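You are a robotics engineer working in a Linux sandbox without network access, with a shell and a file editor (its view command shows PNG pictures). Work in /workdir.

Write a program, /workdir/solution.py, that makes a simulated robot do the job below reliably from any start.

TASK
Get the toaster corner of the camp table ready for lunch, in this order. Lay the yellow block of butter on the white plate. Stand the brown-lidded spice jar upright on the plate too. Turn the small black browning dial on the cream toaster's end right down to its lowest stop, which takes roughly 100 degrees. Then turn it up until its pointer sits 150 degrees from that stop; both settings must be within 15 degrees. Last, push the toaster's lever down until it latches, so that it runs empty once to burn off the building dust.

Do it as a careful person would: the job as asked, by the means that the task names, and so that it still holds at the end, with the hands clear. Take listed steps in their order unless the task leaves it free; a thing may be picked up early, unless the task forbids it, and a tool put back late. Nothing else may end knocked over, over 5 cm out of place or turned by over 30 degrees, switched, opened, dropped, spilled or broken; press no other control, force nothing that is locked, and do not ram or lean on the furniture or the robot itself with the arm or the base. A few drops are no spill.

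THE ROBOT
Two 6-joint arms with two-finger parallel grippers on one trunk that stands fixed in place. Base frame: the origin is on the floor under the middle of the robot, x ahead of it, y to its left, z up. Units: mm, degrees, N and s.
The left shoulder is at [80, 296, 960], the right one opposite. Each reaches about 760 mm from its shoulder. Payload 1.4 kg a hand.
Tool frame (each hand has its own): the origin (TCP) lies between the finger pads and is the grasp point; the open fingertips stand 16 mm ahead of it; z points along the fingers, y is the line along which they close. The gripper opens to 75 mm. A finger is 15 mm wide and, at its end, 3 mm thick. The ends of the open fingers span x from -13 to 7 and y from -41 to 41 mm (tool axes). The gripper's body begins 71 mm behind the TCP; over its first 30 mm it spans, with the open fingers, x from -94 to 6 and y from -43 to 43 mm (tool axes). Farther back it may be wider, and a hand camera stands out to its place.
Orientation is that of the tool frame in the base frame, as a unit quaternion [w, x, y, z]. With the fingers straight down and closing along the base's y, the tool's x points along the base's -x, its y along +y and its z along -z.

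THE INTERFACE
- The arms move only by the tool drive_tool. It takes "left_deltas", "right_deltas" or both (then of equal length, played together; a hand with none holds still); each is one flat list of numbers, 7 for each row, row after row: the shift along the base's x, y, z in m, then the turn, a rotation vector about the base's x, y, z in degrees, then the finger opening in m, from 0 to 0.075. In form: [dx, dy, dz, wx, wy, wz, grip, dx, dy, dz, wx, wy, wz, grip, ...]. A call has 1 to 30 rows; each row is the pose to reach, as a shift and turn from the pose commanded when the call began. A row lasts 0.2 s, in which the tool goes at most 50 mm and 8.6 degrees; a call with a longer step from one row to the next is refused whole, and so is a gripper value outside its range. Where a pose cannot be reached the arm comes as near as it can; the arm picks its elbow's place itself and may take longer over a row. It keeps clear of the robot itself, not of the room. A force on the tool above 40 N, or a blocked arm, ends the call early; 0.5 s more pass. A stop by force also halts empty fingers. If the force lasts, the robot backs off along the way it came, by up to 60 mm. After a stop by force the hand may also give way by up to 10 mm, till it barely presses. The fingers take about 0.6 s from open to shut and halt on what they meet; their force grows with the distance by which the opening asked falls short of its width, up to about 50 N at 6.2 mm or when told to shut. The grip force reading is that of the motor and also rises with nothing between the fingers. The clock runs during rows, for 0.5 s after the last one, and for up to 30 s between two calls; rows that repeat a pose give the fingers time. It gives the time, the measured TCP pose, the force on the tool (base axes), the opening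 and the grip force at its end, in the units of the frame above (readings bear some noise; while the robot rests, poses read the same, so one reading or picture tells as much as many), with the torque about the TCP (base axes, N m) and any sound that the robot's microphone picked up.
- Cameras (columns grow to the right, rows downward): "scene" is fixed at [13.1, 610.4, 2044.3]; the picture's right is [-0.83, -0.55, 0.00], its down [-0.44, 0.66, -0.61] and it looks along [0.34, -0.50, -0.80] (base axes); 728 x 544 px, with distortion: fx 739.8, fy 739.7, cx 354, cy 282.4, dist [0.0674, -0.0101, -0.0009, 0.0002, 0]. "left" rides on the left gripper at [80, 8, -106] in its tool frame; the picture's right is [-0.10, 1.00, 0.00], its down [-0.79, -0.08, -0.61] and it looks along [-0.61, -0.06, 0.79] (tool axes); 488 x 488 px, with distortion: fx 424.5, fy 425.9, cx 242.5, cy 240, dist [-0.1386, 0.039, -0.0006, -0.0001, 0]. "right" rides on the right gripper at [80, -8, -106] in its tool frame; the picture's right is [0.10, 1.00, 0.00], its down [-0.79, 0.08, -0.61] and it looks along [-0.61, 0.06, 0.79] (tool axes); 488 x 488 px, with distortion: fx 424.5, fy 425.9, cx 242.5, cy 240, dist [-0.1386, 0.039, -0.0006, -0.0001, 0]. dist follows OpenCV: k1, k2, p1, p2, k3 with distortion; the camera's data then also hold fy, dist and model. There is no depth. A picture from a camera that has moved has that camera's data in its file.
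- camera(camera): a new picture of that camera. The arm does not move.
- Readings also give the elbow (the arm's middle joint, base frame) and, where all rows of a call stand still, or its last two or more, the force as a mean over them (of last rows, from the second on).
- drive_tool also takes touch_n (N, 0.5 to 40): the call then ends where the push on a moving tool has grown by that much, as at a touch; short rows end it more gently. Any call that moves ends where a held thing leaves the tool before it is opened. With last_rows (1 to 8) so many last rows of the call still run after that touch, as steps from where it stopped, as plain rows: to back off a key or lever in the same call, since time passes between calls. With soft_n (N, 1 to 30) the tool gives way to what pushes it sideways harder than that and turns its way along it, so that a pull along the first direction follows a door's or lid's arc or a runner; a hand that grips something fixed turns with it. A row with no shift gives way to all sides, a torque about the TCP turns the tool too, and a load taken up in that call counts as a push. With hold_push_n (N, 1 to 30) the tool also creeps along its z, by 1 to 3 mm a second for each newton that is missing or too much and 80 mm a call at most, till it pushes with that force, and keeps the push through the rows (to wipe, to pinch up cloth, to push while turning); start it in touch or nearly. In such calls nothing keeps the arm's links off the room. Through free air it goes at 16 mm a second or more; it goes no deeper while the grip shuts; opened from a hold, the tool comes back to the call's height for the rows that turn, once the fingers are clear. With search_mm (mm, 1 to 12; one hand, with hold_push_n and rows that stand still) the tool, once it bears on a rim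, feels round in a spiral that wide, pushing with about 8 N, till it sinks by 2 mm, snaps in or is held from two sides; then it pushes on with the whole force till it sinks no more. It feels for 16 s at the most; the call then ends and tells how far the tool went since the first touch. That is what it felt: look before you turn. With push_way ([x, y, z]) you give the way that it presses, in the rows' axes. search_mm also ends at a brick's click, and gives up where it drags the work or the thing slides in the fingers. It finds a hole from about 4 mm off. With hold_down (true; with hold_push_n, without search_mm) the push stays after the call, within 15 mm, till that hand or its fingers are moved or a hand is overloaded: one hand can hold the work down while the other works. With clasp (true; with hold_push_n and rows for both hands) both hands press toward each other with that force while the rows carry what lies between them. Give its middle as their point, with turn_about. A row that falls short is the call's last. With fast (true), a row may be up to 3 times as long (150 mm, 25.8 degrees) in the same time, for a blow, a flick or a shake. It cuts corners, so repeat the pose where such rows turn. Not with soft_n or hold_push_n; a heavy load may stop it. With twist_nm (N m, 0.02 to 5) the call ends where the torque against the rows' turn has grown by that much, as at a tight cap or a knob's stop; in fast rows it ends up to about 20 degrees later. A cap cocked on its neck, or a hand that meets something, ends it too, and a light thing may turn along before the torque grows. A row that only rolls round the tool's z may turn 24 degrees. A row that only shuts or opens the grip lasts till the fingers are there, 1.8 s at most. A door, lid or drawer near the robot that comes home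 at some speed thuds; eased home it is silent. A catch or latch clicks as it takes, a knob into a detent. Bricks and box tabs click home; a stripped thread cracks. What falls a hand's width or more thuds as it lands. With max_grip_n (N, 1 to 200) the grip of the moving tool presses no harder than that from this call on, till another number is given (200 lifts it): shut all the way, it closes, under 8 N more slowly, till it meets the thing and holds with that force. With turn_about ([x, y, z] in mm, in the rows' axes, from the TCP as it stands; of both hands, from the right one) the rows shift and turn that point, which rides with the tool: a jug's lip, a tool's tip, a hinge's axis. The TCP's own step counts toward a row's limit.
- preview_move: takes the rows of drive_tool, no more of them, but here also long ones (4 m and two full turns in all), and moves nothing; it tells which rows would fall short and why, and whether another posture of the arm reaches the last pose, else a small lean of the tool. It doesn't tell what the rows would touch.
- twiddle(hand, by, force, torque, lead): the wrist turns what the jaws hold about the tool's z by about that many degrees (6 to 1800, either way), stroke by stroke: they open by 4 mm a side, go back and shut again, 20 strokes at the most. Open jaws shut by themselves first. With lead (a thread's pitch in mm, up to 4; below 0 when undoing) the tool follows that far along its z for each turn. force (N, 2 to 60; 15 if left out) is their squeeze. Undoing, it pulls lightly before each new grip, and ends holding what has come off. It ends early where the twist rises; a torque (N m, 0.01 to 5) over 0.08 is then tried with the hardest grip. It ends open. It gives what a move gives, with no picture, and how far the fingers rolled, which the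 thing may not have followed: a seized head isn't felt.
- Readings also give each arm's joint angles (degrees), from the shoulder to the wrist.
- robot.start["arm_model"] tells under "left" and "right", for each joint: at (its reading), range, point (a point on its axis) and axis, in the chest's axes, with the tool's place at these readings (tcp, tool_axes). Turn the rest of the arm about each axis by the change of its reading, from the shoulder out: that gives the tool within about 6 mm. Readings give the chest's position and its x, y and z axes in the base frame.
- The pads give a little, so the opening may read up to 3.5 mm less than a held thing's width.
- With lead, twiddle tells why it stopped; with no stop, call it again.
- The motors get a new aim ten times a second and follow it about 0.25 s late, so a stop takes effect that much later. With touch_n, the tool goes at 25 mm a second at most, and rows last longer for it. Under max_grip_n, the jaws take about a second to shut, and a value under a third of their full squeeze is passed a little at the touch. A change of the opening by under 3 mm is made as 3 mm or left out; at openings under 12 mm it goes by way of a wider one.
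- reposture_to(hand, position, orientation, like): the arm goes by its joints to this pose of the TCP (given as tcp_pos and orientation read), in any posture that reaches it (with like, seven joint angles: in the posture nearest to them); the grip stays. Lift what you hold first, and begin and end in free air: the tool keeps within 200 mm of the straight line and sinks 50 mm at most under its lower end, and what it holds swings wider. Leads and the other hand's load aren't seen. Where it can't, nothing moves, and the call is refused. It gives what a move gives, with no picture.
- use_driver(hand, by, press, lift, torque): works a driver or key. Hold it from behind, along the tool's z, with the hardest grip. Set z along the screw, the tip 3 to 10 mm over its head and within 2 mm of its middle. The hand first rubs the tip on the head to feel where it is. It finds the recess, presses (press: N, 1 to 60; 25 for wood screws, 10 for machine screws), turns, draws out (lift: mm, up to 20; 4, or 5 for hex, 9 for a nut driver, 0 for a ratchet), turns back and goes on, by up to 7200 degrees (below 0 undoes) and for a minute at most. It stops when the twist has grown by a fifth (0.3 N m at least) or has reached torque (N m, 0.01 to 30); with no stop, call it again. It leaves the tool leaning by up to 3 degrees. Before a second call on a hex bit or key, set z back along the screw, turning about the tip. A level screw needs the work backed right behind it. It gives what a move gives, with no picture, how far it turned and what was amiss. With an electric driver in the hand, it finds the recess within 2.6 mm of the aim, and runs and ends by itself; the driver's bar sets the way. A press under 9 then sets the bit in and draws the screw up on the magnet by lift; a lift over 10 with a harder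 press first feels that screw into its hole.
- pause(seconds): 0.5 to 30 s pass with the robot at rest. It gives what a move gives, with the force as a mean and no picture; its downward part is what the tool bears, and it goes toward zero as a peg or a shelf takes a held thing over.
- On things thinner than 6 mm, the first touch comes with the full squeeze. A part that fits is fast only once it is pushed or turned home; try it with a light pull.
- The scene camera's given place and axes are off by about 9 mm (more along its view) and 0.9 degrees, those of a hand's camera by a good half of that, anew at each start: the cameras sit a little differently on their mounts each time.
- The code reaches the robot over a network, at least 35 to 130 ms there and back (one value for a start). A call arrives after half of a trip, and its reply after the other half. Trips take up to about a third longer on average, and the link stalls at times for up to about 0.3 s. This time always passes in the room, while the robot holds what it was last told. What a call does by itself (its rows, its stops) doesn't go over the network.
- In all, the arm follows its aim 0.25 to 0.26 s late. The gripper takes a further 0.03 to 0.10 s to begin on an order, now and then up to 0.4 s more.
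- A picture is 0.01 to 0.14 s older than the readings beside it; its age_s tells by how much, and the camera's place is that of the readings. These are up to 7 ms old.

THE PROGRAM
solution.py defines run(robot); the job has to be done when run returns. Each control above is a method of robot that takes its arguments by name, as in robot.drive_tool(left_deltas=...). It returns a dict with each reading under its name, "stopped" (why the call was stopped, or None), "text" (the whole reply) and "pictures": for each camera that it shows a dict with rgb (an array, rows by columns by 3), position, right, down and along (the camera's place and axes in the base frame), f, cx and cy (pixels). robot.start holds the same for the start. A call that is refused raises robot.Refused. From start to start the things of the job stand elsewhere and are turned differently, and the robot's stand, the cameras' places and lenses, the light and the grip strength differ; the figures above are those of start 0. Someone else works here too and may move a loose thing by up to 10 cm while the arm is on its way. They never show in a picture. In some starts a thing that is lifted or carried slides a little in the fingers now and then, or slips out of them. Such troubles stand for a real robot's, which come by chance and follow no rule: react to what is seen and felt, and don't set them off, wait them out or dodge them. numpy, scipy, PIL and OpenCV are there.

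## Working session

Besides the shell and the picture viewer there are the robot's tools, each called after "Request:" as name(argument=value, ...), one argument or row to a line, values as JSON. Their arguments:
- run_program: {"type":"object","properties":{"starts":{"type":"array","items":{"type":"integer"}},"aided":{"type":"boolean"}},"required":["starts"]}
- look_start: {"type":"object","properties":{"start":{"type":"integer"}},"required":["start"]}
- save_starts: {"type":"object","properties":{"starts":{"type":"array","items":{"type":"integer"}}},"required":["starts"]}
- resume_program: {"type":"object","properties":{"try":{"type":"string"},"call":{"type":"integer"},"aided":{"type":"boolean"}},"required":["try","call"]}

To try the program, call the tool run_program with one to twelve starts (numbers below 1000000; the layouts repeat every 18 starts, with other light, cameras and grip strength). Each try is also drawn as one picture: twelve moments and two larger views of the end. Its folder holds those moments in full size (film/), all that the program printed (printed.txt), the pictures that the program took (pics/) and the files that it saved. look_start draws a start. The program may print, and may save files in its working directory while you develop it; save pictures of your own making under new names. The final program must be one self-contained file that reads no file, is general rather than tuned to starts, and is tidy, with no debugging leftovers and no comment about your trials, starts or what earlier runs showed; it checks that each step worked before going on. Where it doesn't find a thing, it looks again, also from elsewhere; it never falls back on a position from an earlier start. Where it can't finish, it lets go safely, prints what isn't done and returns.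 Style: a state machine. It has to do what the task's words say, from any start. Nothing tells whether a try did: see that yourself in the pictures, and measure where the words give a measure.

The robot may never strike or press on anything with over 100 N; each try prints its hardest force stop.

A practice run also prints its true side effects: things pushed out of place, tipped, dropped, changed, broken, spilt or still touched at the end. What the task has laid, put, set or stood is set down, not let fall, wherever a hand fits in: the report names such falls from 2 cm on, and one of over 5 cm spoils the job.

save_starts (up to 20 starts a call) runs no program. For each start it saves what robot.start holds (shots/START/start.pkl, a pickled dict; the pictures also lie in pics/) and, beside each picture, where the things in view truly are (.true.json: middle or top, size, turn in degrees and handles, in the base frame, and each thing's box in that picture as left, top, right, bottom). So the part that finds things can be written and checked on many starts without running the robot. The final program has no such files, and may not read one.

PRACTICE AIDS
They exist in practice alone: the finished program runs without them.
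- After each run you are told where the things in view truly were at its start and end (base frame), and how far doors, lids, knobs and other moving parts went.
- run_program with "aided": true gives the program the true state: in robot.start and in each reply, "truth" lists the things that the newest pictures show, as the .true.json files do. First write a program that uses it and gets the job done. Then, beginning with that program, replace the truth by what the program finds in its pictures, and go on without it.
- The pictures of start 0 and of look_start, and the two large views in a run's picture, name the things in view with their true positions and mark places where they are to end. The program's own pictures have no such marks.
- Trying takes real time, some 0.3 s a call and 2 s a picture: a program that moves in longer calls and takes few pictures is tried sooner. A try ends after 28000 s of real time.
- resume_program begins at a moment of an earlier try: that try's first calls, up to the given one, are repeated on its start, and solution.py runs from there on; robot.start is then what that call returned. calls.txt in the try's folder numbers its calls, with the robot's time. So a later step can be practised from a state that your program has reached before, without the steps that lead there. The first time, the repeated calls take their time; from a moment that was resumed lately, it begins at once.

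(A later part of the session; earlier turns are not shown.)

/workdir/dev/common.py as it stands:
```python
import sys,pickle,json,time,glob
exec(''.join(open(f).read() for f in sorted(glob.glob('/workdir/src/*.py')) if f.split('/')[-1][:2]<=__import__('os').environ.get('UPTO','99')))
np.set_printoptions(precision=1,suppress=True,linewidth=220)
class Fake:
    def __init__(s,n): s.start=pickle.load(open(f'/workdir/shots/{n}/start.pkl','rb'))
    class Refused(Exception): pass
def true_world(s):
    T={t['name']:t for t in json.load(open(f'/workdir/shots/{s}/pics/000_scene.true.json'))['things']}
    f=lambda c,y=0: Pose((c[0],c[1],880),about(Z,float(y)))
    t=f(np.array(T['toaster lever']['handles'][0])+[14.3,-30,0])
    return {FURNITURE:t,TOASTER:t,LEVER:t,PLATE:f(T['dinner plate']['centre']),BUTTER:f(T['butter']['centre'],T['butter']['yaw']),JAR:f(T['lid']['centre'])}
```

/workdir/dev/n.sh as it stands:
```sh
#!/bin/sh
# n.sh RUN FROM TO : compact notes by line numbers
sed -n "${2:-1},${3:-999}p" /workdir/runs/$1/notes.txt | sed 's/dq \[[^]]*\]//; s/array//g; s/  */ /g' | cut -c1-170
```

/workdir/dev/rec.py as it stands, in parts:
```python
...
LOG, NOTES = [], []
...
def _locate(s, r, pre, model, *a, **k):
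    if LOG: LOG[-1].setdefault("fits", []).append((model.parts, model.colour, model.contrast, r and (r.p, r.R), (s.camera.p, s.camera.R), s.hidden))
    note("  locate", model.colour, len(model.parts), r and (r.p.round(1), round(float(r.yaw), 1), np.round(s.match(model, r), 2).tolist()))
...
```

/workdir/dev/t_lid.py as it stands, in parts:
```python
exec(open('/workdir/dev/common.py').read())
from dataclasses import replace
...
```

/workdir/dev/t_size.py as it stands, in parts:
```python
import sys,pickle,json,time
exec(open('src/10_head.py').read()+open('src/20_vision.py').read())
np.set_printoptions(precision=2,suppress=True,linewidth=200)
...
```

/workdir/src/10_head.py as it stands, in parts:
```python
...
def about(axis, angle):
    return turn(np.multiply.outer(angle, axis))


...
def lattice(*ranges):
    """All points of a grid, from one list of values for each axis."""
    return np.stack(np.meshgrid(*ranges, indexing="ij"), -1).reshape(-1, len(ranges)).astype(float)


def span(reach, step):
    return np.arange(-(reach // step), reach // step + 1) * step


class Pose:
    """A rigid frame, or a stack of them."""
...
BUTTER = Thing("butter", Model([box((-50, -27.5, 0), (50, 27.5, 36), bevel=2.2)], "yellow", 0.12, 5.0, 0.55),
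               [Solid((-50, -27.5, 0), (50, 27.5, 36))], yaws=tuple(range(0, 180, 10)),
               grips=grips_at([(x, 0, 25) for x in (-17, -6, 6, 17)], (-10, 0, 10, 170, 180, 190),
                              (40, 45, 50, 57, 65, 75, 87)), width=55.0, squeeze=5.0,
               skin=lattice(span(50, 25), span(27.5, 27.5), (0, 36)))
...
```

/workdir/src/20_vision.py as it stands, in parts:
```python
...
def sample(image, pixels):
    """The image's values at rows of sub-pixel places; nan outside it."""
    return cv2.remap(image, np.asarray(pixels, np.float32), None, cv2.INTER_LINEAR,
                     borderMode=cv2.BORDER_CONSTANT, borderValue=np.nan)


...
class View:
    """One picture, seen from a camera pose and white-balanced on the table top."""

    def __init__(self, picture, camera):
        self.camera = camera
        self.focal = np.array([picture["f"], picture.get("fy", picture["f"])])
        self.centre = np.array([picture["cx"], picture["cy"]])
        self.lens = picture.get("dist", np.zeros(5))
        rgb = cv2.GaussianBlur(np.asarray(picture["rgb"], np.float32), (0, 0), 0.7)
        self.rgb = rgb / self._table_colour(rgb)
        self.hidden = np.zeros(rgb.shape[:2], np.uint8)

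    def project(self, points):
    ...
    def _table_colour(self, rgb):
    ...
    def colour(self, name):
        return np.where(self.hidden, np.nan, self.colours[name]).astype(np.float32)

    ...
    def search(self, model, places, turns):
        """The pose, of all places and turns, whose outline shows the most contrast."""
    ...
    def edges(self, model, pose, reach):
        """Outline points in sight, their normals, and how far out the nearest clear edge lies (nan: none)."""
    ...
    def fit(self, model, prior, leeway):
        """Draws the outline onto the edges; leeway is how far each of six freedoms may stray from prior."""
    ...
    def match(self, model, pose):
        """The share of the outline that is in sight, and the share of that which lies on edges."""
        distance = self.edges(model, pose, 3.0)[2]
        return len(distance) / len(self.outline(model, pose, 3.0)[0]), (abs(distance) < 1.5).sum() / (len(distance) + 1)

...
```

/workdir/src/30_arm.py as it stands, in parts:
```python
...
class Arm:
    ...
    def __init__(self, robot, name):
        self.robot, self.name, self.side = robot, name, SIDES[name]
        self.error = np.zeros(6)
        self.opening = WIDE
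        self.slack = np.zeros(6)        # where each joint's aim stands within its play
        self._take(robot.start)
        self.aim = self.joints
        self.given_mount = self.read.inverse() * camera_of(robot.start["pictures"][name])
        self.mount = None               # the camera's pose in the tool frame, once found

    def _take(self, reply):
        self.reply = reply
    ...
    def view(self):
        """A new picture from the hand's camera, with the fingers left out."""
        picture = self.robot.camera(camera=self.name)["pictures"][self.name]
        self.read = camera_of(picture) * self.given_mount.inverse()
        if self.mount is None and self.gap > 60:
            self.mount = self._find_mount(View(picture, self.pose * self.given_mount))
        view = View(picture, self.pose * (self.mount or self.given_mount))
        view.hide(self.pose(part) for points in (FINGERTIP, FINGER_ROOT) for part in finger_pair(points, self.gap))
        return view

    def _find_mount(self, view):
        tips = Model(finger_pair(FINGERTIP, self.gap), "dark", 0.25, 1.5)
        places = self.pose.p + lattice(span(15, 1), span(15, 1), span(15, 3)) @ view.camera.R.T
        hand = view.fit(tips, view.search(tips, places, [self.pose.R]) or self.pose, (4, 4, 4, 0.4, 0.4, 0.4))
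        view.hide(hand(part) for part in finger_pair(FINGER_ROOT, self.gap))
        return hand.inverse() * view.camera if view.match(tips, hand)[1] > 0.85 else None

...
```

```bash
cd /workdir; cat > dev/t_close.py <<'EOF'
exec(open('/workdir/dev/common.py').read())
L=pickle.load(open('/workdir/runs/013_start7/log.pkl','rb'))
exp=Pose((558.2,-112.7,880),about(Z,170.1))
for i in (19,21):
    e=L[i-1]; pic=list(e['reply']['pictures'].values())[0]
    parts,col,con,pose,cam,hid=e['fits'][0]
    v=View(pic,Pose(*cam)); v.hidden=hid
    m=BUTTER.model
    exp=Pose((557.0,-116.5,880),about(Z,170.1))
    across=span(12,3.5); places=exp.p+lattice(across,across,[0])@v.camera.R.T
    rough=v.search(m,places,[exp.R]); print(i,'rough',rough and rough.p, v.camera.p)
    if rough:
        p=v.fit(m,rough,(20,20,12,2,2,6)); print(p.p,p.yaw,v.match(m,p))
        im=cv2.resize(pic['rgb'].astype(np.uint8),None,fx=1.5,fy=1.5)
        pts,n,d=v.edges(m,p,3.0)
        for q,dd in zip(v.project(p(pts)),d): cv2.circle(im,tuple(((q+0.5)*1.5).astype(int)),1,(0,255,0) if abs(dd)<1.5 else (255,0,0),-1)
        y=cv2.resize(np.clip(np.nan_to_num(v.colour('yellow'))*400+80,0,255).astype(np.uint8),None,fx=1.5,fy=1.5)
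        cv2.imwrite(f'/tmp/c{i}.png',np.hstack([im[...,::-1],np.dstack([y]*3)]))
EOF
python3 dev/t_close.py
```

```text
19 rough [ 556.2 -120.2  876.8] [406.7 -96.8 944. ]
[ 556.5 -119.8  881.1] 169.51234991183463 (1.0, np.float64(0.900497512437811))
21 rough None [ 424.8 -101.1  920.8]
```

```bash
cd /workdir; cat >> dev/t_close.py <<'EOF'
ims=[]
for i in (16,19,21):
    e=L[i-1]; pic=list(e['reply']['pictures'].values())[0]
    parts,col,con,pose,cam,hid=e['fits'][0]
    v=View(pic,Pose(*cam)); v.hidden=hid
    px=v.project(exp([m.middle])); print(px, sample(v.colour('yellow'),px[None]), v.rgb[int(px[0,1]),int(px[0,0])]*100, v._table_colour(np.asarray(pic['rgb'],np.float32)))
    y=np.clip(np.nan_to_num(v.colour('yellow'))*400+80,0,255).astype(np.uint8)
    ims.append(np.vstack([pic['rgb'].astype(np.uint8)[...,::-1],np.dstack([y]*3)]))
cv2.imwrite('/tmp/c.png',np.hstack(ims))
EOF
python3 dev/t_close.py
```

```text
19 rough [ 556.2 -120.2  876.8] [406.7 -96.8 944. ]
[ 556.5 -119.8  881.1] 169.51234991183463 (1.0, np.float64(0.900497512437811))
21 rough None [ 424.8 -101.1  920.8]
[[238.6 131.3]] [[0.2]] [111.1 103.2  75.8] [183.  178.3 163.8]
[[242.4 165.5]] [[0.1]] [120.9 115.9  94.8] [168.5 162.5 145.4]
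[[239.6 220. ]] [[0.]] [102.3 101.6  98.5] [203.2 187.8 138.8]
```

View /tmp/c.png

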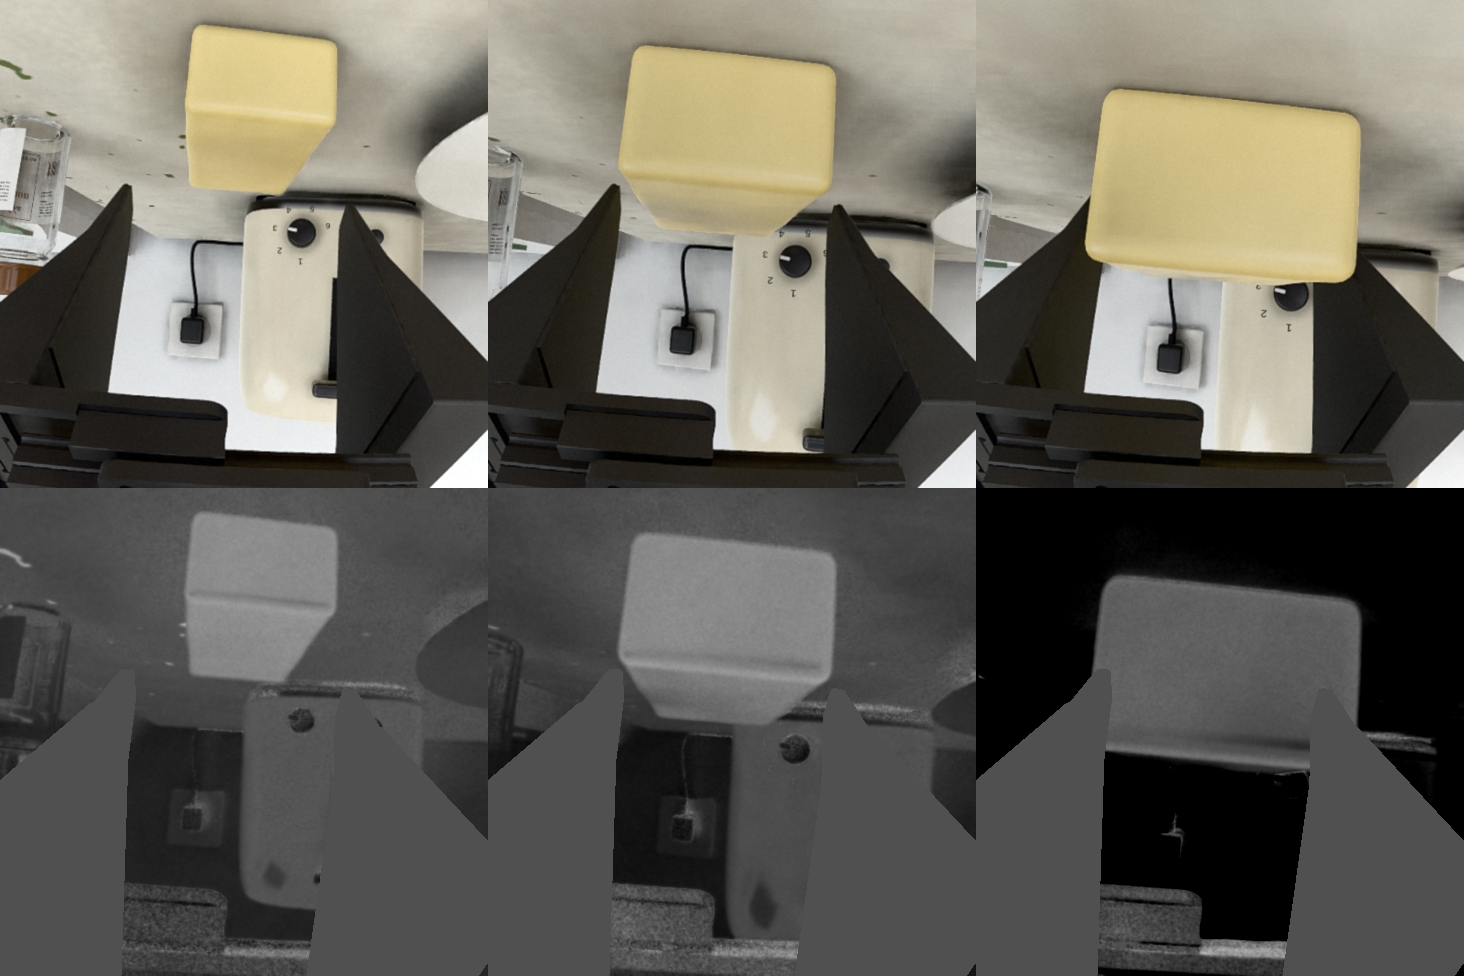

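```bash
cd /workdir; python3 - <<'EOF'
import re
p='src/20_vision.py'; s=open(p).read()
s=s.replace('''    """One picture, seen from a camera pose and white-balanced on the table top."""

    def __init__(self, picture, camera):''','''    """One picture, seen from a camera pose and balanced on a given white or else on the table top."""

    def __init__(self, picture, camera, white=None):''')
s=s.replace('''        self.rgb = rgb / self._table_colour(rgb)
''','''        self.white = self._table_colour(rgb) if white is None else white
        self.rgb = rgb / self.white
''')
open(p,'w').write(s)
p='src/30_arm.py'; s=open(p).read()
s=s.replace('''        self.mount = None               # the camera's pose in the tool frame, once found
''','''        self.mount = None               # the camera's pose in the tool frame, once found
        self.white = None               # the table's colour in this camera's first, wide view
''')
s=s.replace('''self._find_mount(View(picture, self.pose * self.given_mount))
        view = View(picture, self.pose * (self.mount or self.given_mount))
''','''self._find_mount(View(picture, self.pose * self.given_mount, self.white))
        view = View(picture, self.pose * (self.mount or self.given_mount), self.white)
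        self.white = view.white
''')
open(p,'w').write(s)
p='dev/rec.py'; s=open(p).read()
s=s.replace("(s.camera.p, s.camera.R), s.hidden))","(s.camera.p, s.camera.R), s.hidden)); LOG[-1]['white'] = s.white")
open(p,'w').write(s)
p='dev/overlay.py'; s=open(p).read()
s=s.replace("v=View(pic,Pose(*cam));","v=View(pic,Pose(*cam),e.get('white'));")
open(p,'w').write(s)
EOF
dev/build.sh dev/rec.py; grep -n "LEVER" -A200 runs/013_start4/notes.txt | sed -n '/REACH_LEVER/,$p' | sed 's/dq \[[^]]*\]//; s/array//g; s/  */ /g' | cut -c1-190
```

```text
263:[179] == REACH_LEVER
264-[181] l t362 n56 at [ 586. 69. 1095.] off [ 1.9 -1.6 -4.1 0.1 0.3 0.3] strain [-0. -0.2 0.2 -0.2 -0.2 -0.2] F [-2. 3. -0.] gap 74.5 0.1
265-[182] locate dark 1 (([689.5, 28.6, 877.3]), 0.4, [1.0, 0.84])
266-[182] correct left by [-13.7 5.2 2.3 -0. -0.2 -0. ] error [-2.5 20. -1.3 4.1 0.1 -1. ]
267-[183] l t363 n5 at [ 629. 66. 1080.] off [-0.8 -0.7 2.3 0.1 0.1 -0. ] strain [-0.1 -0.4 0.9 -0.7 -0.2 -0.1] F [-10. 5. -4.] gap 0.0 45.1
268-[184] l t365 n4 at [ 652. 65. 1062.] off [-0.2 0.9 -0.9 0. 0.1 -0.3] strain [ 0.1 0. 0.1 -0.3 0.3 0.1] F [-6. 2. -2.] gap 0.0 44.5
269:[184] == PRESS_LEVER
270-[185] l t366 n2 at [ 654. 63. 1059.] off [ 2. -1.2 7.5 -0.8 -1.5 0.5] strain [-0.1 0.4 -0.2 1.2 -0.3 -0.2] F [12. -7. 5.] gap 0.0 44.9
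271-[186] l t367 n3 at [ 655. 65. 1056.] off [ 2.7 0.3 9.9 -0.6 -1.7 0.2] strain [-0. 0.9 -0.2 2.6 -0.6 0. ] F [ 2. -1. 2.] gap 0.0 44.8
272-[187] l t368 n3 at [ 654. 62. 1055.] off [ 1.8 -2.3 10.6 -0.7 -1.5 -0. ] strain [-0.2 1.1 0.7 3.1 -0.7 0. ] F [-4. 2. 2.] gap 0.0 45.1
273-[188] l t369 n3 at [ 655. 65. 1045.] off [ 2.9 0.6 2.1 -0.5 -0.9 0.2] strain [-0. 1.1 0.3 4.4 -0.7 -0. ] F [ 2. -2. 5.] gap 0.0 45.0
274-[189] l t370 n3 at [ 654. 62. 1045.] off [ 1.7 -2.3 11.8 -0.6 -1.3 0. ] strain [-0.2 1.1 1.8 4.3 -0.9 -0.1] F [ 6. -2. 6.] gap 0.0 44.8
275-[190] l t372 n3 at [ 655. 65. 1043.] off [ 2.8 0.6 9.8 -0.8 -1.6 -0.1] strain [ 0. 1.8 1.6 5.8 -0.7 0.1] F [ 5. -4. 6.] gap 0.0 44.6
276-[191] l t373 n3 at [ 653. 62. 1035.] off [ 1.2 -2.5 4.1 -1. -1. 0.2] strain [-0.1 2.1 1.1 7.1 -0.8 -0.4] F [-1. 1. 5.] gap 0.0 44.3
277-[192] l t374 n3 at [ 654. 65. 1028.] off [ 2.5 0.1 5.6 -0.3 -0.7 -0.2] strain [ 0.1 2. 1.8 7.3 -0.5 -0.2] F [ 2. -2. 6.] gap 0.0 44.7
278-[193] l t380 n30 at [ 650. 65. 1013.] off [-2.2 0.8 -3.9 0.1 0.4 0.7] strain [-0.1 0.3 -1. -0. -0.4 -0.4] F [-7. 5. -4.] gap 0.0 44.9
279-[194] l t382 n4 at [ 655. 64. 1068.] off [ 2.7 -0.8 4.5 -0.2 -0.5 -0.4] strain [ 0. -0.5 1. -0.6 0. -0. ] F [-12. 6. -6.] gap 0.0 44.9
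280-[195] l t384 n8 at [ 584. 72. 1103.] off [-2.5 1.6 -5.7 0.4 0.4 -0.3] strain [ 0.1 0.4 -1.3 0.4 0.4 0.3] F [ 6. -3. -1.] gap 0.0 44.4
281-[195] == PARK
282-[197] l t396 n56 at [175. 320. 993.] off [ 0.7 0.3 6.4 0.3 -0.8 0.2] strain [-0.2 0.6 0.4 -0.3 -0.1 -0.1] F [-1. -3. -1.] gap 75.0 0.0
283:[197] == CHECK_LEVER
284-[198] locate dark 1 None
285-[198] locate dark 1 (([678.9, 34.4, 802.6]), 0.3, [1.0, 0.92])
```

Request:
run_program(
  starts=[7,0,1,2],
)

```text
start 7: the program ran to its end; ended at 353 s after 169 calls; force stops 0; side effects: none; picture: runs/014_start7/film.png
truly, at the start (base frame, mm): butter middle [557.0, -110.0, 898.0], turned 168.0 degrees; dinner plate middle [568.0, 109.0, 892.0], turned 92.0 degrees; spice jar middle [596.0, -247.0, 930.0], turned 19.0 degrees; toaster browning dial middle [712.0, -80.0, 918.0], turned to 100.0 degrees (shut 0.0, open 250.0); toaster lever middle [821.0, -50.0, 1006.0], slid to -0.0 (shut 0.0, open 76.0); microwave power dial middle [430.0, 327.0, 1074.0], turned to 180.0 degrees (shut 0.0, open 180.0); lid middle [596.0, -247.0, 974.0], turned 19.0 degrees; microwave door middle [458.0, 556.0, 1021.0], turned to 0.0 degrees (shut 0.0, open 100.0); slice of bread middle [638.0, 329.0, 1157.0]
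truly, at the end (base frame, mm): butter middle [569.0, 133.0, 904.0], turned 179.0 degrees; dinner plate middle [568.0, 109.0, 892.0], turned 92.0 degrees; spice jar middle [560.0, 71.0, 936.0], turned 35.0 degrees; toaster browning dial middle [711.0, -80.0, 918.0], turned to 150.5 degrees (shut 0.0, open 250.0); toaster lever middle [821.0, -50.0, 931.0], slid to 75.4 (shut 0.0, open 76.0); microwave timer dial middle [430.0, 327.0, 977.0], turned to 0.0 degrees (shut 0.0, open 300.0); microwave power dial middle [430.0, 327.0, 1074.0], turned to 180.0 degrees (shut 0.0, open 180.0); microwave door middle [458.0, 556.0, 1021.0], turned to 0.0 degrees (shut 0.0, open 100.0)
truly, parts that move: toaster browning dial turns from 0 (shut) to 250 (open) degrees: 100 at the start, 0 to 150.7 on the way, 150.5 at the end; toaster lever slides from 0 (shut) to 76 (open) mm: -0 at the start, -0 to 75.4 on the way, 75.4 at the end; microwave power dial turns from 0 (shut) to 180 (open) degrees: 180 at the start, 180 to 180 on the way, 180 at the end; microwave door turns from 0 (shut) to 100 (open) degrees: 0 at the start, 0 to 0 on the way, 0 at the end; microwave timer dial turns from 0 (shut) to 300 (open) degrees: 0 at the start, 0 to 0 on the way, 0 at the end; toaster cancel button slides from 0 (shut) to 2 (open) mm: -0 at the start, -0 to -0 on the way, -0 at the end
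done: butter laid on the plate
done: spice jar stood on the plate
done: dial turned down to its stop
done: dial turned up by 150 degrees
done: lever latched

start 0: the program ran to its end; ended at 364 s after 197 calls; force stops 0; side effects: none; picture: runs/014_start0/film.png
truly, at the start (base frame, mm): butter middle [467.0, -68.0, 898.0], turned -169.0 degrees; dinner plate middle [460.0, 180.0, 892.0], turned 180.0 degrees; spice jar middle [463.0, -194.0, 930.0], turned -106.0 degrees; toaster browning dial middle [612.0, -30.0, 918.0], turned to 100.0 degrees (shut 0.0, open 250.0); toaster lever middle [721.0, 0.0, 1006.0], slid to -0.0 (shut 0.0, open 76.0); microwave power dial middle [330.0, 377.0, 1074.0], turned to 180.0 degrees (shut 0.0, open 180.0); microwave timer dial middle [330.0, 377.0, 977.0], turned to 0.0 degrees (shut 0.0, open 300.0); lid middle [463.0, -194.0, 974.0], turned -106.0 degrees; toaster cancel button middle [615.0, 30.0, 918.0], slid to -0.0 (shut 0.0, open 2.0); slice of bread middle [580.0, 481.0, 1157.0]; microwave door middle [358.0, 606.0, 1021.0], turned to 0.0 degrees (shut 0.0, open 100.0); toaster middle [752.0, 0.0, 975.0], turned -90.0 degrees; green hand towel middle [639.0, -522.0, 913.0], its own corners [[768.0, -349.0, 913.0], [526.0, -346.0, 913.0], [517.0, -687.0, 913.0], [760.0, -690.0, 913.0]], 100% lying open
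truly, at the end (base frame, mm): butter middle [460.0, 208.0, 904.0], turned -180.0 degrees; dinner plate middle [460.0, 180.0, 892.0], turned -180.0 degrees; spice jar middle [466.0, 148.0, 936.0], turned -45.0 degrees; toaster browning dial middle [611.0, -28.0, 918.0], turned to 150.2 degrees (shut 0.0, open 250.0); toaster lever middle [721.0, 1.0, 931.0], slid to 75.4 (shut 0.0, open 76.0); microwave timer dial middle [330.0, 377.0, 977.0], turned to 0.0 degrees (shut 0.0, open 300.0); microwave power dial middle [330.0, 377.0, 1074.0], turned to 180.0 degrees (shut 0.0, open 180.0); lid middle [466.0, 148.0, 981.0], turned -45.0 degrees; microwave door middle [358.0, 606.0, 1021.0], turned to 0.0 degrees (shut 0.0, open 100.0)
truly, parts that move: toaster browning dial turns from 0 (shut) to 250 (open) degrees: 100 at the start, -0 to 150.3 on the way, 150.2 at the end; toaster lever slides from 0 (shut) to 76 (open) mm: -0 at the start, -0 to 75.4 on the way, 75.4 at the end; microwave power dial turns from 0 (shut) to 180 (open) degrees: 180 at the start, 180 to 180 on the way, 180 at the end; microwave timer dial turns from 0 (shut) to 300 (open) degrees: 0 at the start, 0 to 0 on the way, 0 at the end; toaster cancel button slides from 0 (shut) to 2 (open) mm: -0 at the start, -0 to -0 on the way, -0 at the end; microwave door turns from 0 (shut) to 100 (open) degrees: 0 at the start, 0 to 0 on the way, 0 at the end
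done: butter laid on the plate
done: spice jar stood on the plate
done: dial turned down to its stop
done: dial turned up by 150 degrees
done: lever latched

start 1: the program ran to its end; ended at 485 s after 209 calls; force stops 0; side effects: spice jar tipped; picture: runs/014_start1/film.png
truly, at the start (base frame, mm): butter middle [546.0, -80.0, 898.0], turned -129.0 degrees; dinner plate middle [498.0, 170.0, 892.0], turned 175.0 degrees; spice jar middle [443.0, -101.0, 930.0], turned 147.0 degrees; toaster browning dial middle [662.0, -30.0, 918.0], turned to 100.0 degrees (shut 0.0, open 250.0); toaster lever middle [771.0, 0.0, 1006.0], slid to -0.0 (shut 0.0, open 76.0); microwave power dial middle [380.0, 377.0, 1074.0], turned to 180.0 degrees (shut 0.0, open 180.0); lid middle [443.0, -101.0, 974.0], turned 147.0 degrees; microwave door middle [408.0, 606.0, 1021.0], turned to 0.0 degrees (shut 0.0, open 100.0); toaster cancel button middle [665.0, 30.0, 918.0], slid to -0.0 (shut 0.0, open 2.0); green hand towel middle [689.0, -522.0, 913.0], its own corners [[818.0, -349.0, 913.0], [576.0, -346.0, 913.0], [567.0, -687.0, 913.0], [810.0, -690.0, 913.0]], 100% lying open
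truly, at the end (base frame, mm): butter middle [500.0, 201.0, 904.0], turned -170.0 degrees; dinner plate middle [498.0, 170.0, 892.0], turned 175.0 degrees; spice jar middle [371.0, -163.0, 22.0], turned 171.0 degrees; toaster browning dial middle [662.0, -30.0, 918.0], turned to 100.0 degrees (shut 0.0, open 250.0); toaster lever middle [771.0, 0.0, 1006.0], slid to -0.0 (shut 0.0, open 76.0); microwave timer dial middle [380.0, 377.0, 977.0], turned to 0.0 degrees (shut 0.0, open 300.0); microwave power dial middle [380.0, 377.0, 1074.0], turned to 180.0 degrees (shut 0.0, open 180.0); microwave door middle [408.0, 606.0, 1021.0], turned to 0.0 degrees (shut 0.0, open 100.0)
truly, parts that move: toaster browning dial turns from 0 (shut) to 250 (open) degrees: 100 at the start, 100 to 100 on the way, 100 at the end; toaster lever slides from 0 (shut) to 76 (open) mm: -0 at the start, -0 to -0 on the way, -0 at the end; microwave power dial turns from 0 (shut) to 180 (open) degrees: 180 at the start, 180 to 180 on the way, 180 at the end; microwave door turns from 0 (shut) to 100 (open) degrees: 0 at the start, 0 to 0 on the way, 0 at the end; toaster cancel button slides from 0 (shut) to 2 (open) mm: -0 at the start, -0 to -0 on the way, -0 at the end; microwave timer dial turns from 0 (shut) to 300 (open) degrees: 0 at the start, 0 to 0 on the way, 0 at the end
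done: butter laid on the plate
PICK: the jar is not in sight where it was
SURVEY: the jar is nowhere in sight
PICK: the jar is not in sight where it was
SURVEY: the jar is nowhere in sight
SURVEY: the jar is nowhere in sight
PICK: the jar is not in sight where it was
PICK: the jar is not in sight where it was
not done: spice jar stood on the plate; dial turned down to its stop; dial turned up by 150 degrees; lever latched

start 2: the program ran to its end; ended at 514 s after 266 calls; force stops 1, the hardest at 93 N; side effects: none; picture: runs/014_start2/film.png
truly, at the start (base frame, mm): butter middle [453.0, -17.0, 898.0], turned -126.0 degrees; dinner plate middle [510.0, 230.0, 892.0], turned 180.0 degrees; spice jar middle [451.0, -152.0, 930.0], turned -156.0 degrees; toaster browning dial middle [662.0, 20.0, 918.0], turned to 100.0 degrees (shut 0.0, open 250.0); toaster lever middle [771.0, 50.0, 1006.0], slid to -0.0 (shut 0.0, open 76.0); lid middle [451.0, -152.0, 974.0], turned -156.0 degrees; green hand towel middle [689.0, -472.0, 913.0], its own corners [[818.0, -299.0, 913.0], [576.0, -296.0, 913.0], [567.0, -637.0, 913.0], [810.0, -640.0, 913.0]], 100% lying open; toaster cancel button middle [665.0, 80.0, 918.0], slid to -0.0 (shut 0.0, open 2.0)
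truly, at the end (base frame, mm): butter middle [500.0, 257.0, 904.0], turned -162.0 degrees; dinner plate middle [510.0, 230.0, 892.0], turned -180.0 degrees; spice jar middle [519.0, 192.0, 936.0], turned -157.0 degrees; toaster browning dial middle [669.0, 20.0, 918.0], turned to 150.4 degrees (shut 0.0, open 250.0); toaster lever middle [779.0, 50.0, 931.0], slid to 75.4 (shut 0.0, open 76.0); lid middle [519.0, 192.0, 981.0], turned -157.0 degrees
truly, parts that move: toaster browning dial turns from 0 (shut) to 250 (open) degrees: 100 at the start, 0 to 150.7 on the way, 150.4 at the end; toaster lever slides from 0 (shut) to 76 (open) mm: -0 at the start, -0 to 75.4 on the way, 75.4 at the end; toaster cancel button slides from 0 (shut) to 2 (open) mm: -0 at the start, -0 to -0 on the way, -0 at the end; microwave timer dial turns from 0 (shut) to 300 (open) degrees: 0 at the start, 0 to 0 on the way, 0 at the end; microwave door turns from 0 (shut) to 100 (open) degrees: 0 at the start, 0 to 0 on the way, 0 at the end; microwave power dial turns from 0 (shut) to 180 (open) degrees: 180 at the start, 180 to 180 on the way, 180 at the end
PICK: the butter is not in sight where it was
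done: butter laid on the plate
done: spice jar stood on the plate
done: dial turned down to its stop
done: dial turned up by 150 degrees
REACH_LEVER: the lever is not in sight where it was
PRESS_LEVER: the left arm was stopped: stopped in row 18 (left hand): the force on the tool passed its limit at 93 N (the readings are from after the stop); the commanded pose is now the measured one
done: lever latched
```

```bash
cd /workdir; dev/n.sh 014_start1 1 400 | grep -v "^\[[0-9]*\] [rl] t" | sed -n 1,140p
```

```text
[0] == PARK
[2] == ORIENT
[3] locate dark 3 (([666.4, -47.1, 853.7]), -0.6, [1.0, 0.97])
[4] locate dark 3 (([667.6, -46. , 878.5]), -0.6, [1.0, 0.96])
[6] mount right [-5.2 -4.4 2.8 0.1 -0.1 -0.3]
[6] locate dark 4 (([658. , -42.9, 858.7]), -3.2, [1.0, 0.94])
[6] correct right by [-4.6 -7.7 1.7 -2.6 -5.4 2.7] error [-4.6 -7.7 1.7 -2.6 -5.4 2.7]
[10] mount left [ 2.9 1.1 -2.7 0.2 -0.1 -0.1]
[10] locate dark 4 (([658.8, -31. , 866.3]), -1.2, [1.0, 0.93])
[10] correct left by [ -1.4 -12.2 -3.6 -2. -2.4 0.6] error [ -6. -19.9 -3.6 -2. -2.4 0.6]
[12] == SURVEY
[13] locate dark 3 (([667.6, -46. , 878.5]), -0.6, [1.0, 0.96])
[13] locate bright 1 (([489.6, 146.8, 890.6]), -2.3, [1.0, 0.99])
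[13] locate brown 1 (([ 438.4, -117.3, 881.9]), -1.0, [1.0, 0.96])
[13] locate yellow 1 (([540.5, -99.8, 881.9]), 51.3, [1.0, 0.96])
[13] == PICK butter right 19 goal [ 576. -186.5 880. ]
[16] locate yellow 1 (([542. , -90.9, 873.5]), 50.0, [1.0, 0.95])
[16] correct right by [ 1.3 -9.3 6.4 0.5 0.5 1.3] error [ -3.4 -16.9 8.1 -2.1 -5. 4. ]
[22] locate yellow 1 (([ 542.4, -102.4, 877.9]), 51.2, [0.72, 0.99])
[22] correct right by [-1.1 3.1 2. 0.3 -0.2 0. ] error [ -4.5 -13.8 10.1 -1.9 -5.1 4.1]
[27] locate yellow 1 (([539.7, -99.1, 882.8]), 51.2, [0.93, 0.89])
[27] correct right by [ 1.6 -0. -2.9 0.5 -0.3 0.1] error [ -2.9 -13.8 7.2 -1.3 -5.4 4.2]
[35] locate bright 1 (([490.3, 148.6, 888.5]), -4.3, [0.82, 0.99])
[35] locate brown 1 None
[35] == CARRY
[37] locate bright 1 (([489.5, 146.6, 890.9]), -3.3, [1.0, 0.99])
[37] locate brown 1 (([369.5, -87.9, 860.2]), 1.6, [0.67, 0.53])
[37] == REPLAN
[37] == CARRY
[39] locate bright 1 (([491.3, 150.8, 885.7]), -3.5, [0.73, 0.99])
[39] locate brown 1 None
[40] == SET_DOWN
[47] == PARK
[49] == SURVEY
[50] locate dark 3 (([667.6, -46. , 878.5]), -0.6, [1.0, 0.96])
[50] locate bright 1 (([489.6, 146.8, 890.6]), -2.2, [1.0, 0.99])
[50] locate brown 1 None
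[50] locate yellow 1 (([540.2, -79.6, 878.9]), 38.7, [1.0, 0.98])
[53] locate brown 1 None
[56] locate brown 1 (([520.9, 132.6, 878.5]), 0.9, [0.5, 0.5])
[56] == PICK butter right 22 goal [487.6 -35.5 880. ]
[59] locate yellow 1 (([544.6, -73.8, 878.2]), 40.2, [0.99, 0.95])
[59] correct right by [-4.6 -3.6 3.2 -1.4 0.9 -1.4] error [ -7.4 -17.4 10.4 -2.7 -4.5 2.7]
[62] locate yellow 1 (([539.4, -80.4, 881.4]), 38.9, [0.98, 0.94])
[62] correct right by [-0.3 0.3 -1.5 -0.1 -0.6 -0.3] error [ -7.8 -17.1 8.9 -2.7 -5.1 2.5]
[64] locate yellow 1 (([539. , -80.2, 880.8]), 38.9, [0.86, 0.86])
[64] correct right by [ 0.7 -0.1 -0.9 0.1 0.1 -0.2] error [ -7. -17.2 8.1 -2.7 -5. 2.3]
[68] locate bright 1 (([490.6, 149. , 887.9]), -4.2, [0.76, 0.99])
[68] locate brown 1 None
[68] == CARRY
[70] locate bright 1 (([493.4, 156.5, 878.9]), -5.6, [0.4, 0.98])
[70] locate brown 1 None
[71] == SET_DOWN
[78] == PARK
[80] == SURVEY
[81] locate dark 3 (([667.6, -46. , 878.5]), -0.6, [1.0, 0.96])
[81] locate bright 1 (([489.7, 146.9, 890.4]), -2.3, [1.0, 0.99])
[81] locate brown 1 None
[81] locate yellow 1 (([480.9, -31. , 885.8]), -0.6, [1.0, 0.84])
[84] locate brown 1 None
[87] locate brown 1 None
[90] locate brown 1 None
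[93] locate brown 1 (([415.1, 89.7, 878.5]), -2.4, [0.47, 0.53])
[93] == PICK butter left 16 goal [494.4 182.3 886. ]
[97] locate yellow 1 (([492.8, -29.2, 877.6]), -0.1, [1.0, 0.95])
[97] correct left by [-4.6 0.8 5.9 0.7 3.3 -0.4] error [-10.6 -19.1 2.4 -1.3 0.8 0.1]
[100] locate yellow 1 (([481.8, -27.2, 881.1]), -0.2, [1.0, 0.94])
[100] correct left by [ 0.8 -0.8 -1.6 0.3 -0.8 -0.4] error [ -9.8 -19.9 0.8 -1. 0. -0.3]
[102] locate yellow 1 (([482.9, -28.6, 880.7]), -0.3, [0.85, 0.84])
[102] correct left by [ 0.5 1.1 -0.7 -0.6 0. -0.3] error [ -9.3 -18.8 0.1 -1.6 0.1 -0.6]
[106] locate bright 1 None
[106] locate brown 1 None
[106] == CARRY
[108] locate bright 1 (([493.6, 151. , 882.8]), -3.1, [0.63, 0.99])
[108] locate brown 1 None
[109] == SET_DOWN
[115] == PARK
[117] == SURVEY
[118] locate dark 3 (([667.6, -46. , 878.5]), -0.6, [1.0, 0.96])
[118] locate bright 1 (([489.6, 146.8, 890.6]), -2.3, [1.0, 0.99])
[118] locate brown 1 None
[118] locate yellow 1 (([496.4, 185.4, 884.8]), 8.6, [1.0, 0.96])
[121] locate brown 1 (([ 481.9, -132.1, 877.9]), 1.7, [0.57, 0.52])
[121] == PICK jar right 22 goal [498.5 118.3 886. ]
[124] locate brown 1 None
[124] TROUBLE in pick the jar is not in sight where it was
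[124] == RECOVER
[126] == PARK
[128] == SURVEY
[129] locate dark 3 (([667.6, -46. , 878.5]), -0.6, [1.0, 0.96])
[129] locate bright 1 (([489.7, 146.9, 890.5]), -2.5, [1.0, 0.99])
[129] locate brown 1 None
[129] locate yellow 1 (([496. , 184.7, 885.5]), 9.2, [1.0, 0.98])
[132] locate brown 1 None
[135] locate brown 1 None
[138] locate brown 1 None
[141] locate brown 1 None
[141] TROUBLE in survey the jar is nowhere in sight
[141] == RECOVER
[142] == PARK
[142] == SURVEY
[143] locate dark 3 (([667.6, -46. , 878.4]), -0.6, [1.0, 0.96])
[143] locate bright 1 (([489.7, 146.8, 890.5]), -2.0, [1.0, 0.99])
[143] locate brown 1 None
[143] locate yellow 1 (([496.4, 185.4, 884.6]), 9.0, [1.0, 0.98])
[146] locate brown 1 None
[149] locate brown 1 (([498.9, 93.3, 880. ]), -0.4, [0.54, 0.5])
[149] == PICK jar right 22 goal [498.5 118.3 886. ]
[152] locate brown 1 None
[152] TROUBLE in pick the jar is not in sight where it was
[152] == RECOVER
[154] == PARK
[156] == SURVEY
[157] locate dark 3 (([667.6, -46. , 878.5]), -0.6, [1.0, 0.96])
[157] locate bright 1 (([489.7, 146.9, 890.5]), -2.1, [1.0, 0.99])
[157] locate brown 1 None
[157] locate yellow 1 (([496. , 184.7, 885.5]), 9.0, [1.0, 0.98])
[160] locate brown 1 None
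[163] locate brown 1 None
[166] locate brown 1 None
[169] locate brown 1 None
[169] TROUBLE in survey the jar is nowhere in sight
[169] == RECOVER
[170] == PARK
[170] == SURVEY
[171] locate dark 3 (([667.6, -46. , 878.5]), -0.6, [1.0, 0.96])
[171] locate bright 1 (([489.7, 147. , 890.4]), -2.1, [1.0, 0.99])
[171] locate brown 1 None
[171] locate yellow 1 (([495.8, 184.5, 885.9]), 9.2, [1.0, 0.98])
[174] locate brown 1 None
[177] locate brown 1 None
[180] locate brown 1 None
[183] locate brown 1 None
[183] TROUBLE in survey the jar is nowhere in sight
[183] == RECOVER
[184] == PARK
[184] == SURVEY
[185] locate dark 3 (([667.6, -46. , 878.5]), -0.6, [1.0, 0.96])
[185] locate bright 1 (([489.6, 146.8, 890.7]), -2.8, [1.0, 0.99])
[185] locate brown 1 None
```

View /workdir/runs/014_start1/film.png

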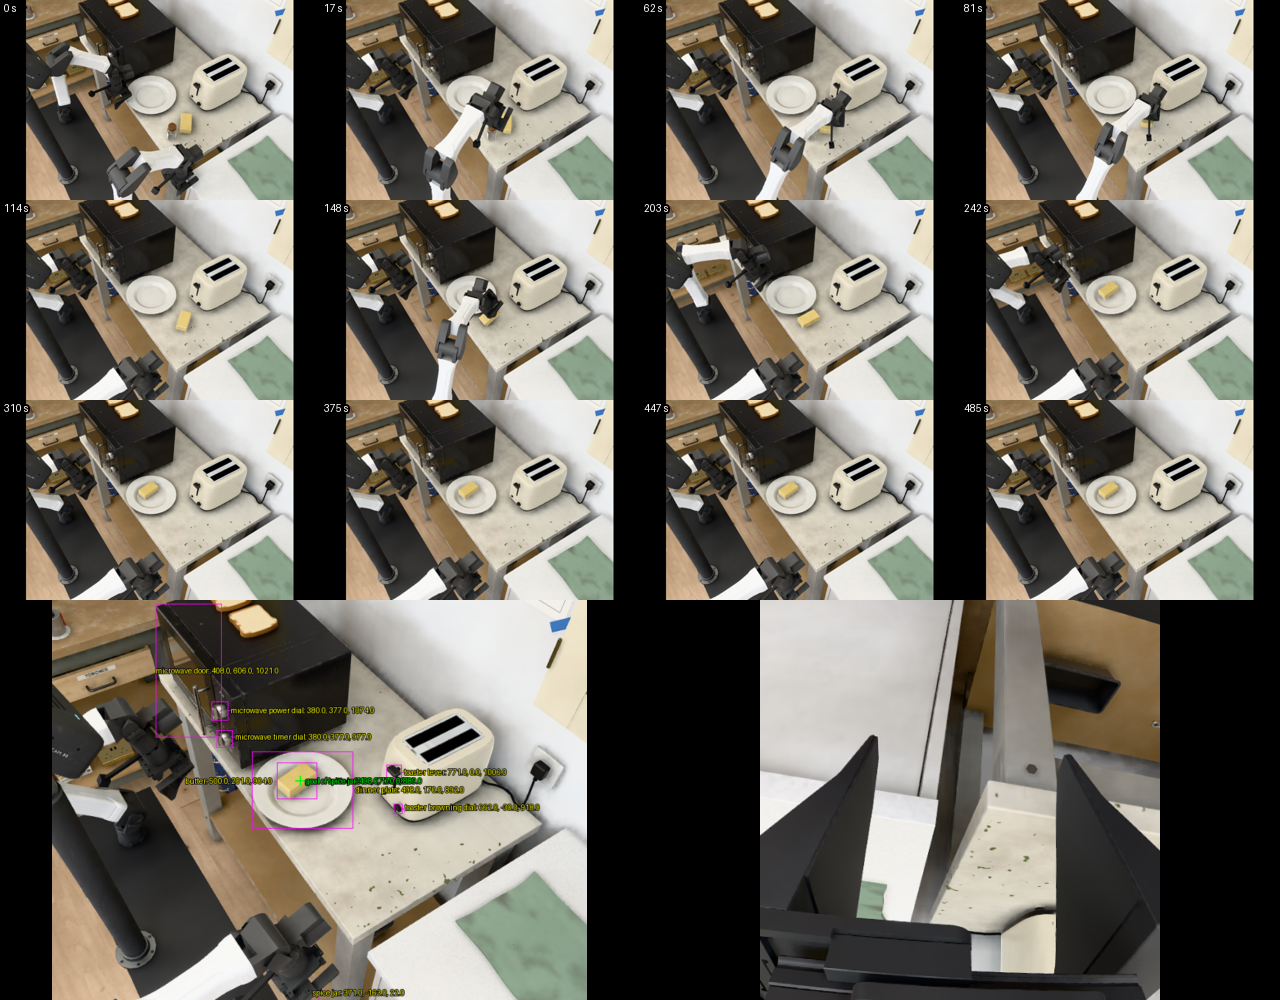

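```bash
cd /workdir; dev/n.sh 014_start1 18 62; ls runs/014_start1/film runs/014_start1/pics | head -40; COLS=3 python3 dev/overlay.py runs/014_start1 /tmp/o.png 13 16 22 27 35 37; cat dev/handshape.py
```

```text
[13] locate dark 3 (([667.6, -46. , 878.5]), -0.6, [1.0, 0.96])
[13] locate bright 1 (([489.6, 146.8, 890.6]), -2.3, [1.0, 0.99])
[13] locate brown 1 (([ 438.4, -117.3, 881.9]), -1.0, [1.0, 0.96])
[13] locate yellow 1 (([540.5, -99.8, 881.9]), 51.3, [1.0, 0.96])
[13] == PICK butter right 19 goal [ 576. -186.5 880. ]
[15] r t62 n60 at [ 513. -137. 962.] off [ 0.7 -1.9 -5.9 -0.2 0.6 -0.1] strain [-0.1 0.1 -0.2 -0.1 -0.2 0.3] F [0. 1. 2.] gap 75.0 0.0
[16] locate yellow 1 (([542. , -90.9, 873.5]), 50.0, [1.0, 0.95])
[16] correct right by [ 1.3 -9.3 6.4 0.5 0.5 1.3] error [ -3.4 -16.9 8.1 -2.1 -5. 4. ]
[17] r t63 n2 at [ 517. -132. 960.] off [ 1.4 -0.3 0.3 0.6 -0.2 -0.3] strain [ 0.2 0.1 -0.3 0.5 0.3 0.1] F [5. 0. 1.] gap 75.0 0.0
[18] r t64 n4 at [ 531. -113. 942.] off [ 3.7 3.4 11.7 1.1 -1.5 -0.5] strain [ 0.1 1. 0.2 1.1 0.5 -0.7] F [-7. -3. 2.] gap 75.0 0.0
[19] r t65 n2 at [ 531. -115. 941.] off [ 3.6 1.7 11.2 1.1 -1.4 -0.3] strain [ 0.2 1.9 0.6 1.5 0.9 -1.1] F [3. 2. 6.] gap 75.0 0.1
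[20] r t66 n2 at [ 530. -112. 941.] off [ 2.1 4.6 10.3 1.2 -1.1 0.1] strain [ 0. 2.7 1.2 1.9 1.6 -1.5] F [-6. -3. 7.] gap 75.0 0.1
[21] r t67 n2 at [ 531. -113. 940.] off [ 3.2 3.3 9.8 1.4 -1.1 -0. ] strain [ 0.1 3.2 1.8 2.2 2.5 -2. ] F [-0. 1. 12.] gap 75.0 0.1
[22] locate yellow 1 (([ 542.4, -102.4, 877.9]), 51.2, [0.72, 0.99])
[22] correct right by [-1.1 3.1 2. 0.3 -0.2 0. ] error [ -4.5 -13.8 10.1 -1.9 -5.1 4.1]
[23] r t69 n4 at [ 543. -101. 902.] off [ 5.1 2.4 -3.2 -0.1 -1.1 0.5] strain [ 0. 2.6 1.9 3.7 2.3 -1.5] F [-8. -3. 7.] gap 75.0 0.0
[24] r t70 n1 at [ 543. -104. 902.] off [ 5.3 -0. -3. 0.1 -0.9 0.1] strain [ 0.2 2.1 2. 5. 2.2 -1.2] F [-4. -1. 3.] gap 74.9 0.0
[25] r t70 n1 at [ 542. -102. 903.] off [ 4. 1.5 -2.3 0.1 -0.9 0.3] strain [ 0.1 1.7 1.9 6.1 2.1 -0.9] F [9. 3. 3.] gap 74.9 0.0 heard: thud, thud, thud
[26] r t71 n1 at [ 538. -106. 902.] off [ 0.6 -2. -2.7 -0.5 0.1 -0.1] strain [ 0.2 1.3 2.1 6. 1.7 -0.7] F [4. 3. 3.] gap 74.9 0.0
[27] locate yellow 1 (([539.7, -99.1, 882.8]), 51.2, [0.93, 0.89])
[27] correct right by [ 1.6 -0. -2.9 0.5 -0.3 0.1] error [ -2.9 -13.8 7.2 -1.3 -5.4 4.2]
[28] r t72 n1 at [ 533. -107. 900.] off [-4.6 -3. -5.1 -1.3 1.2 0. ] strain [ 0.1 0.9 2.2 4.7 1. -0.5] F [-2. -2. 2.] gap 75.0 0.0
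[29] r t73 n1 at [ 533. -107. 900.] off [-4.6 -3.7 -4.9 -1.1 1.1 -0.3] strain [ 0.1 0.8 1.6 3.9 0.2 -0.5] F [-1. 1. 0.] gap 75.0 0.0
[30] r t74 n1 at [ 533. -108. 900.] off [-4.9 -4.4 -5. -0.9 1.1 0.3] strain [ 0.2 0.8 0.8 3.1 -0.1 0.1] F [-8. -2. 0.] gap 75.0 0.2
[31] r t74 n1 at [ 532. -106. 901.] off [-5.5 -2.3 -4.1 -1. 1.2 0.3] strain [ 0.1 0.7 0.7 1.8 -0.5 0.5] F [-4. -2. -1.] gap 75.0 0.2
[32] r t78 n8 at [ 532. -106. 901.] off [-0.3 -0.4 0. -0. 0.1 -0.1] strain [ 0.1 0.6 0.8 1.6 -0.5 0.4] F [-1. -1. 0.] gap 52.6 4.6
[33] r t79 n5 at [ 522. -108. 928.] off [-15.4 -4.5 -20.5 -1.4 5.2 -0.4] strain [ 0.1 -0.8 -0.2 -1.2 -0.3 -0.1] F [-8. -2. -4.] gap 52.5 5.5
[34] r t80 n3 at [ 539. -105. 947.] off [ 0.9 -1.2 -1.3 -0.4 0.2 0.1] strain [ 0.2 -1.4 0.7 -1.8 -0.5 0.1] F [-3. -1. -4.] gap 52.5 4.8
[35] locate bright 1 (([490.3, 148.6, 888.5]), -4.3, [0.82, 0.99])
[35] locate brown 1 None
[35] == CARRY
[36] r t83 n10 at [ 568. -188. 947.] off [-3.7 1.9 -0.8 0.2 0.2 0.2] strain [-0. -0.4 -1.2 -1. -0.3 0. ] F [-9. -1. -5.] gap 52.5 4.4
[37] locate bright 1 (([489.5, 146.6, 890.9]), -3.3, [1.0, 0.99])
[37] locate brown 1 (([369.5, -87.9, 860.2]), 1.6, [0.67, 0.53])
[37] == REPLAN
[37] == CARRY
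[38] r t86 n10 at [530. -88. 947.] off [ 2.5 1.4 -1.4 0.2 0.1 -0.1] strain [-0. -1.3 -0.2 -1.2 -0.2 -0.1] F [13. 5. 1.] gap 52.5 4.1
[39] locate bright 1 (([491.3, 150.8, 885.7]), -3.5, [0.73, 0.99])
[39] locate brown 1 None
[40] == SET_DOWN
[41] r t88 n4 at [526. -90. 920.] off [-1.6 -0.4 0.5 -0.4 0. 0.2] strain [-0.1 -1.1 -0.3 -1.5 -0.3 0.1] F [ 7. 4. -1.] gap 52.5 3.9
[42] r t89 n3 at [528. -91. 912.] off [ 0.3 -0.7 0.6 0.4 -0.1 -0. ] strain [ 0.2 -0.9 -0.7 -1.1 0.1 0.1] F [ 4. 2. -0.] gap 52.5 4.0
[43] r t90 n3 at [527. -89. 906.] off [-0.2 0.6 1.5 -0. 0.2 0. ] strain [ 0.1 -1. -0.1 -1.7 0.1 0. ] F [-0. -1. -0.] gap 52.5 4.6
[44] r t91 n3 at [530. -91. 900.] off [ 2.3 -1.2 2.6 0. -0.5 -0.3] strain [ 0.3 -0.8 -0. -1.5 -0.1 -0. ] F [1. 1. 1.] gap 52.5 4.8
[45] r t92 n3 at [531. -87. 900.] off [ 3.4 2.8 7.4 0.7 -1.3 0.4] strain [ 0.2 -0.2 0.2 -0.9 0.2 0.2] F [-4. -2. 3.] gap 52.5 4.3
runs/014_start1/film:
00_0s.png
01_17s.png
02_62s.png
03_81s.png
04_114s.png
05_148s.png
06_203s.png
07_242s.png
08_310s.png
09_375s.png
10_447s.png
11_485s.png

runs/014_start1/pics:
000_left.json
000_left.png
000_right.json
000_right.png
000_scene.json
000_scene.png
004_scene.json
004_scene.png
005_scene.json
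005_scene.png
008_right.json
008_right.png
014_left.json
014_left.png
018_scene.json
018_scene.png
023_right.json
023_right.png
030_right.json
030_right.png
035_right.json
035_right.png
045_scene.json
045_scene.png
047_scene.json
import sys; sys.path.insert(0,'dev')
from vis import *
import pickle
log=pickle.load(open('runs/002_start2/log.pkl','rb'))
def pose(r,h):
    w,x,y,z=r[h+'_orientation']; return np.array(r[h+'_tcp_pos'],float),Rot.from_quat([x,y,z,w]).as_matrix()
ims=[]
for tag,plane,tip in [('side shut','xz',None),('roll -80','yz',None),('roll 80','yz',None)]:
    e=[e for e in log if e['tag']==tag][0]; v=View(e['pic']); p,R=pose(e['last'],'right')
    a,b=np.meshgrid(np.arange(-150,150,.5),np.arange(60,-260,-.5))
    P=np.stack([a,0*a,b],-1) if plane=='xz' else np.stack([0*a,a,b],-1)
    px=v.project(P@R.T+p).astype(np.float32)
    im=cv2.remap((255*(v.rgb/255)**.45).astype('uint8')[...,::-1],px,None,cv2.INTER_CUBIC).copy()
    for k in range(-140,150,20):
        cv2.line(im,(int((k+150)*2),0),(int((k+150)*2),640),(0,255,0) if k else (0,0,255),1); cv2.putText(im,str(k),(int((k+150)*2),10),0,.35,(0,0,255))
    for k in range(-240,60,20):
        cv2.line(im,(0,int((60-k)*2)),(600,int((60-k)*2)),(0,255,0) if k else (0,0,255),1); cv2.putText(im,str(k),(0,int((60-k)*2)),0,.35,(0,0,255))
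    ims.append(im); print(R.T@(v.pos-p))
row2=[]
for s,c,z in [(3,(560,230),905),(3,(560,230),889),(7,(568,109),889)]:
    v=View(pickle.load(open(f'shots/{s}/start.pkl','rb'))['pictures']['scene'])
    a,b=np.meshgrid(np.arange(-150,150,.5),np.arange(-150,150,.5))
    px=v.project(np.stack([c[0]+a,c[1]+b,0*a+z],-1)).astype(np.float32)
    g=cv2.remap(v.grey,px,None,cv2.INTER_CUBIC); m=np.median(g); im=cv2.cvtColor(np.clip((g-m)*3+150,0,255).astype('uint8'),cv2.COLOR_GRAY2BGR)
    for k in range(-140,150,20): cv2.line(im,(int((k+150)*2),295),(int((k+150)*2),305),(0,0,255),1)
    row2.append(im)
cv2.imwrite('dev/v.png',np.vstack([np.hstack(ims),np.hstack(row2)]))
```

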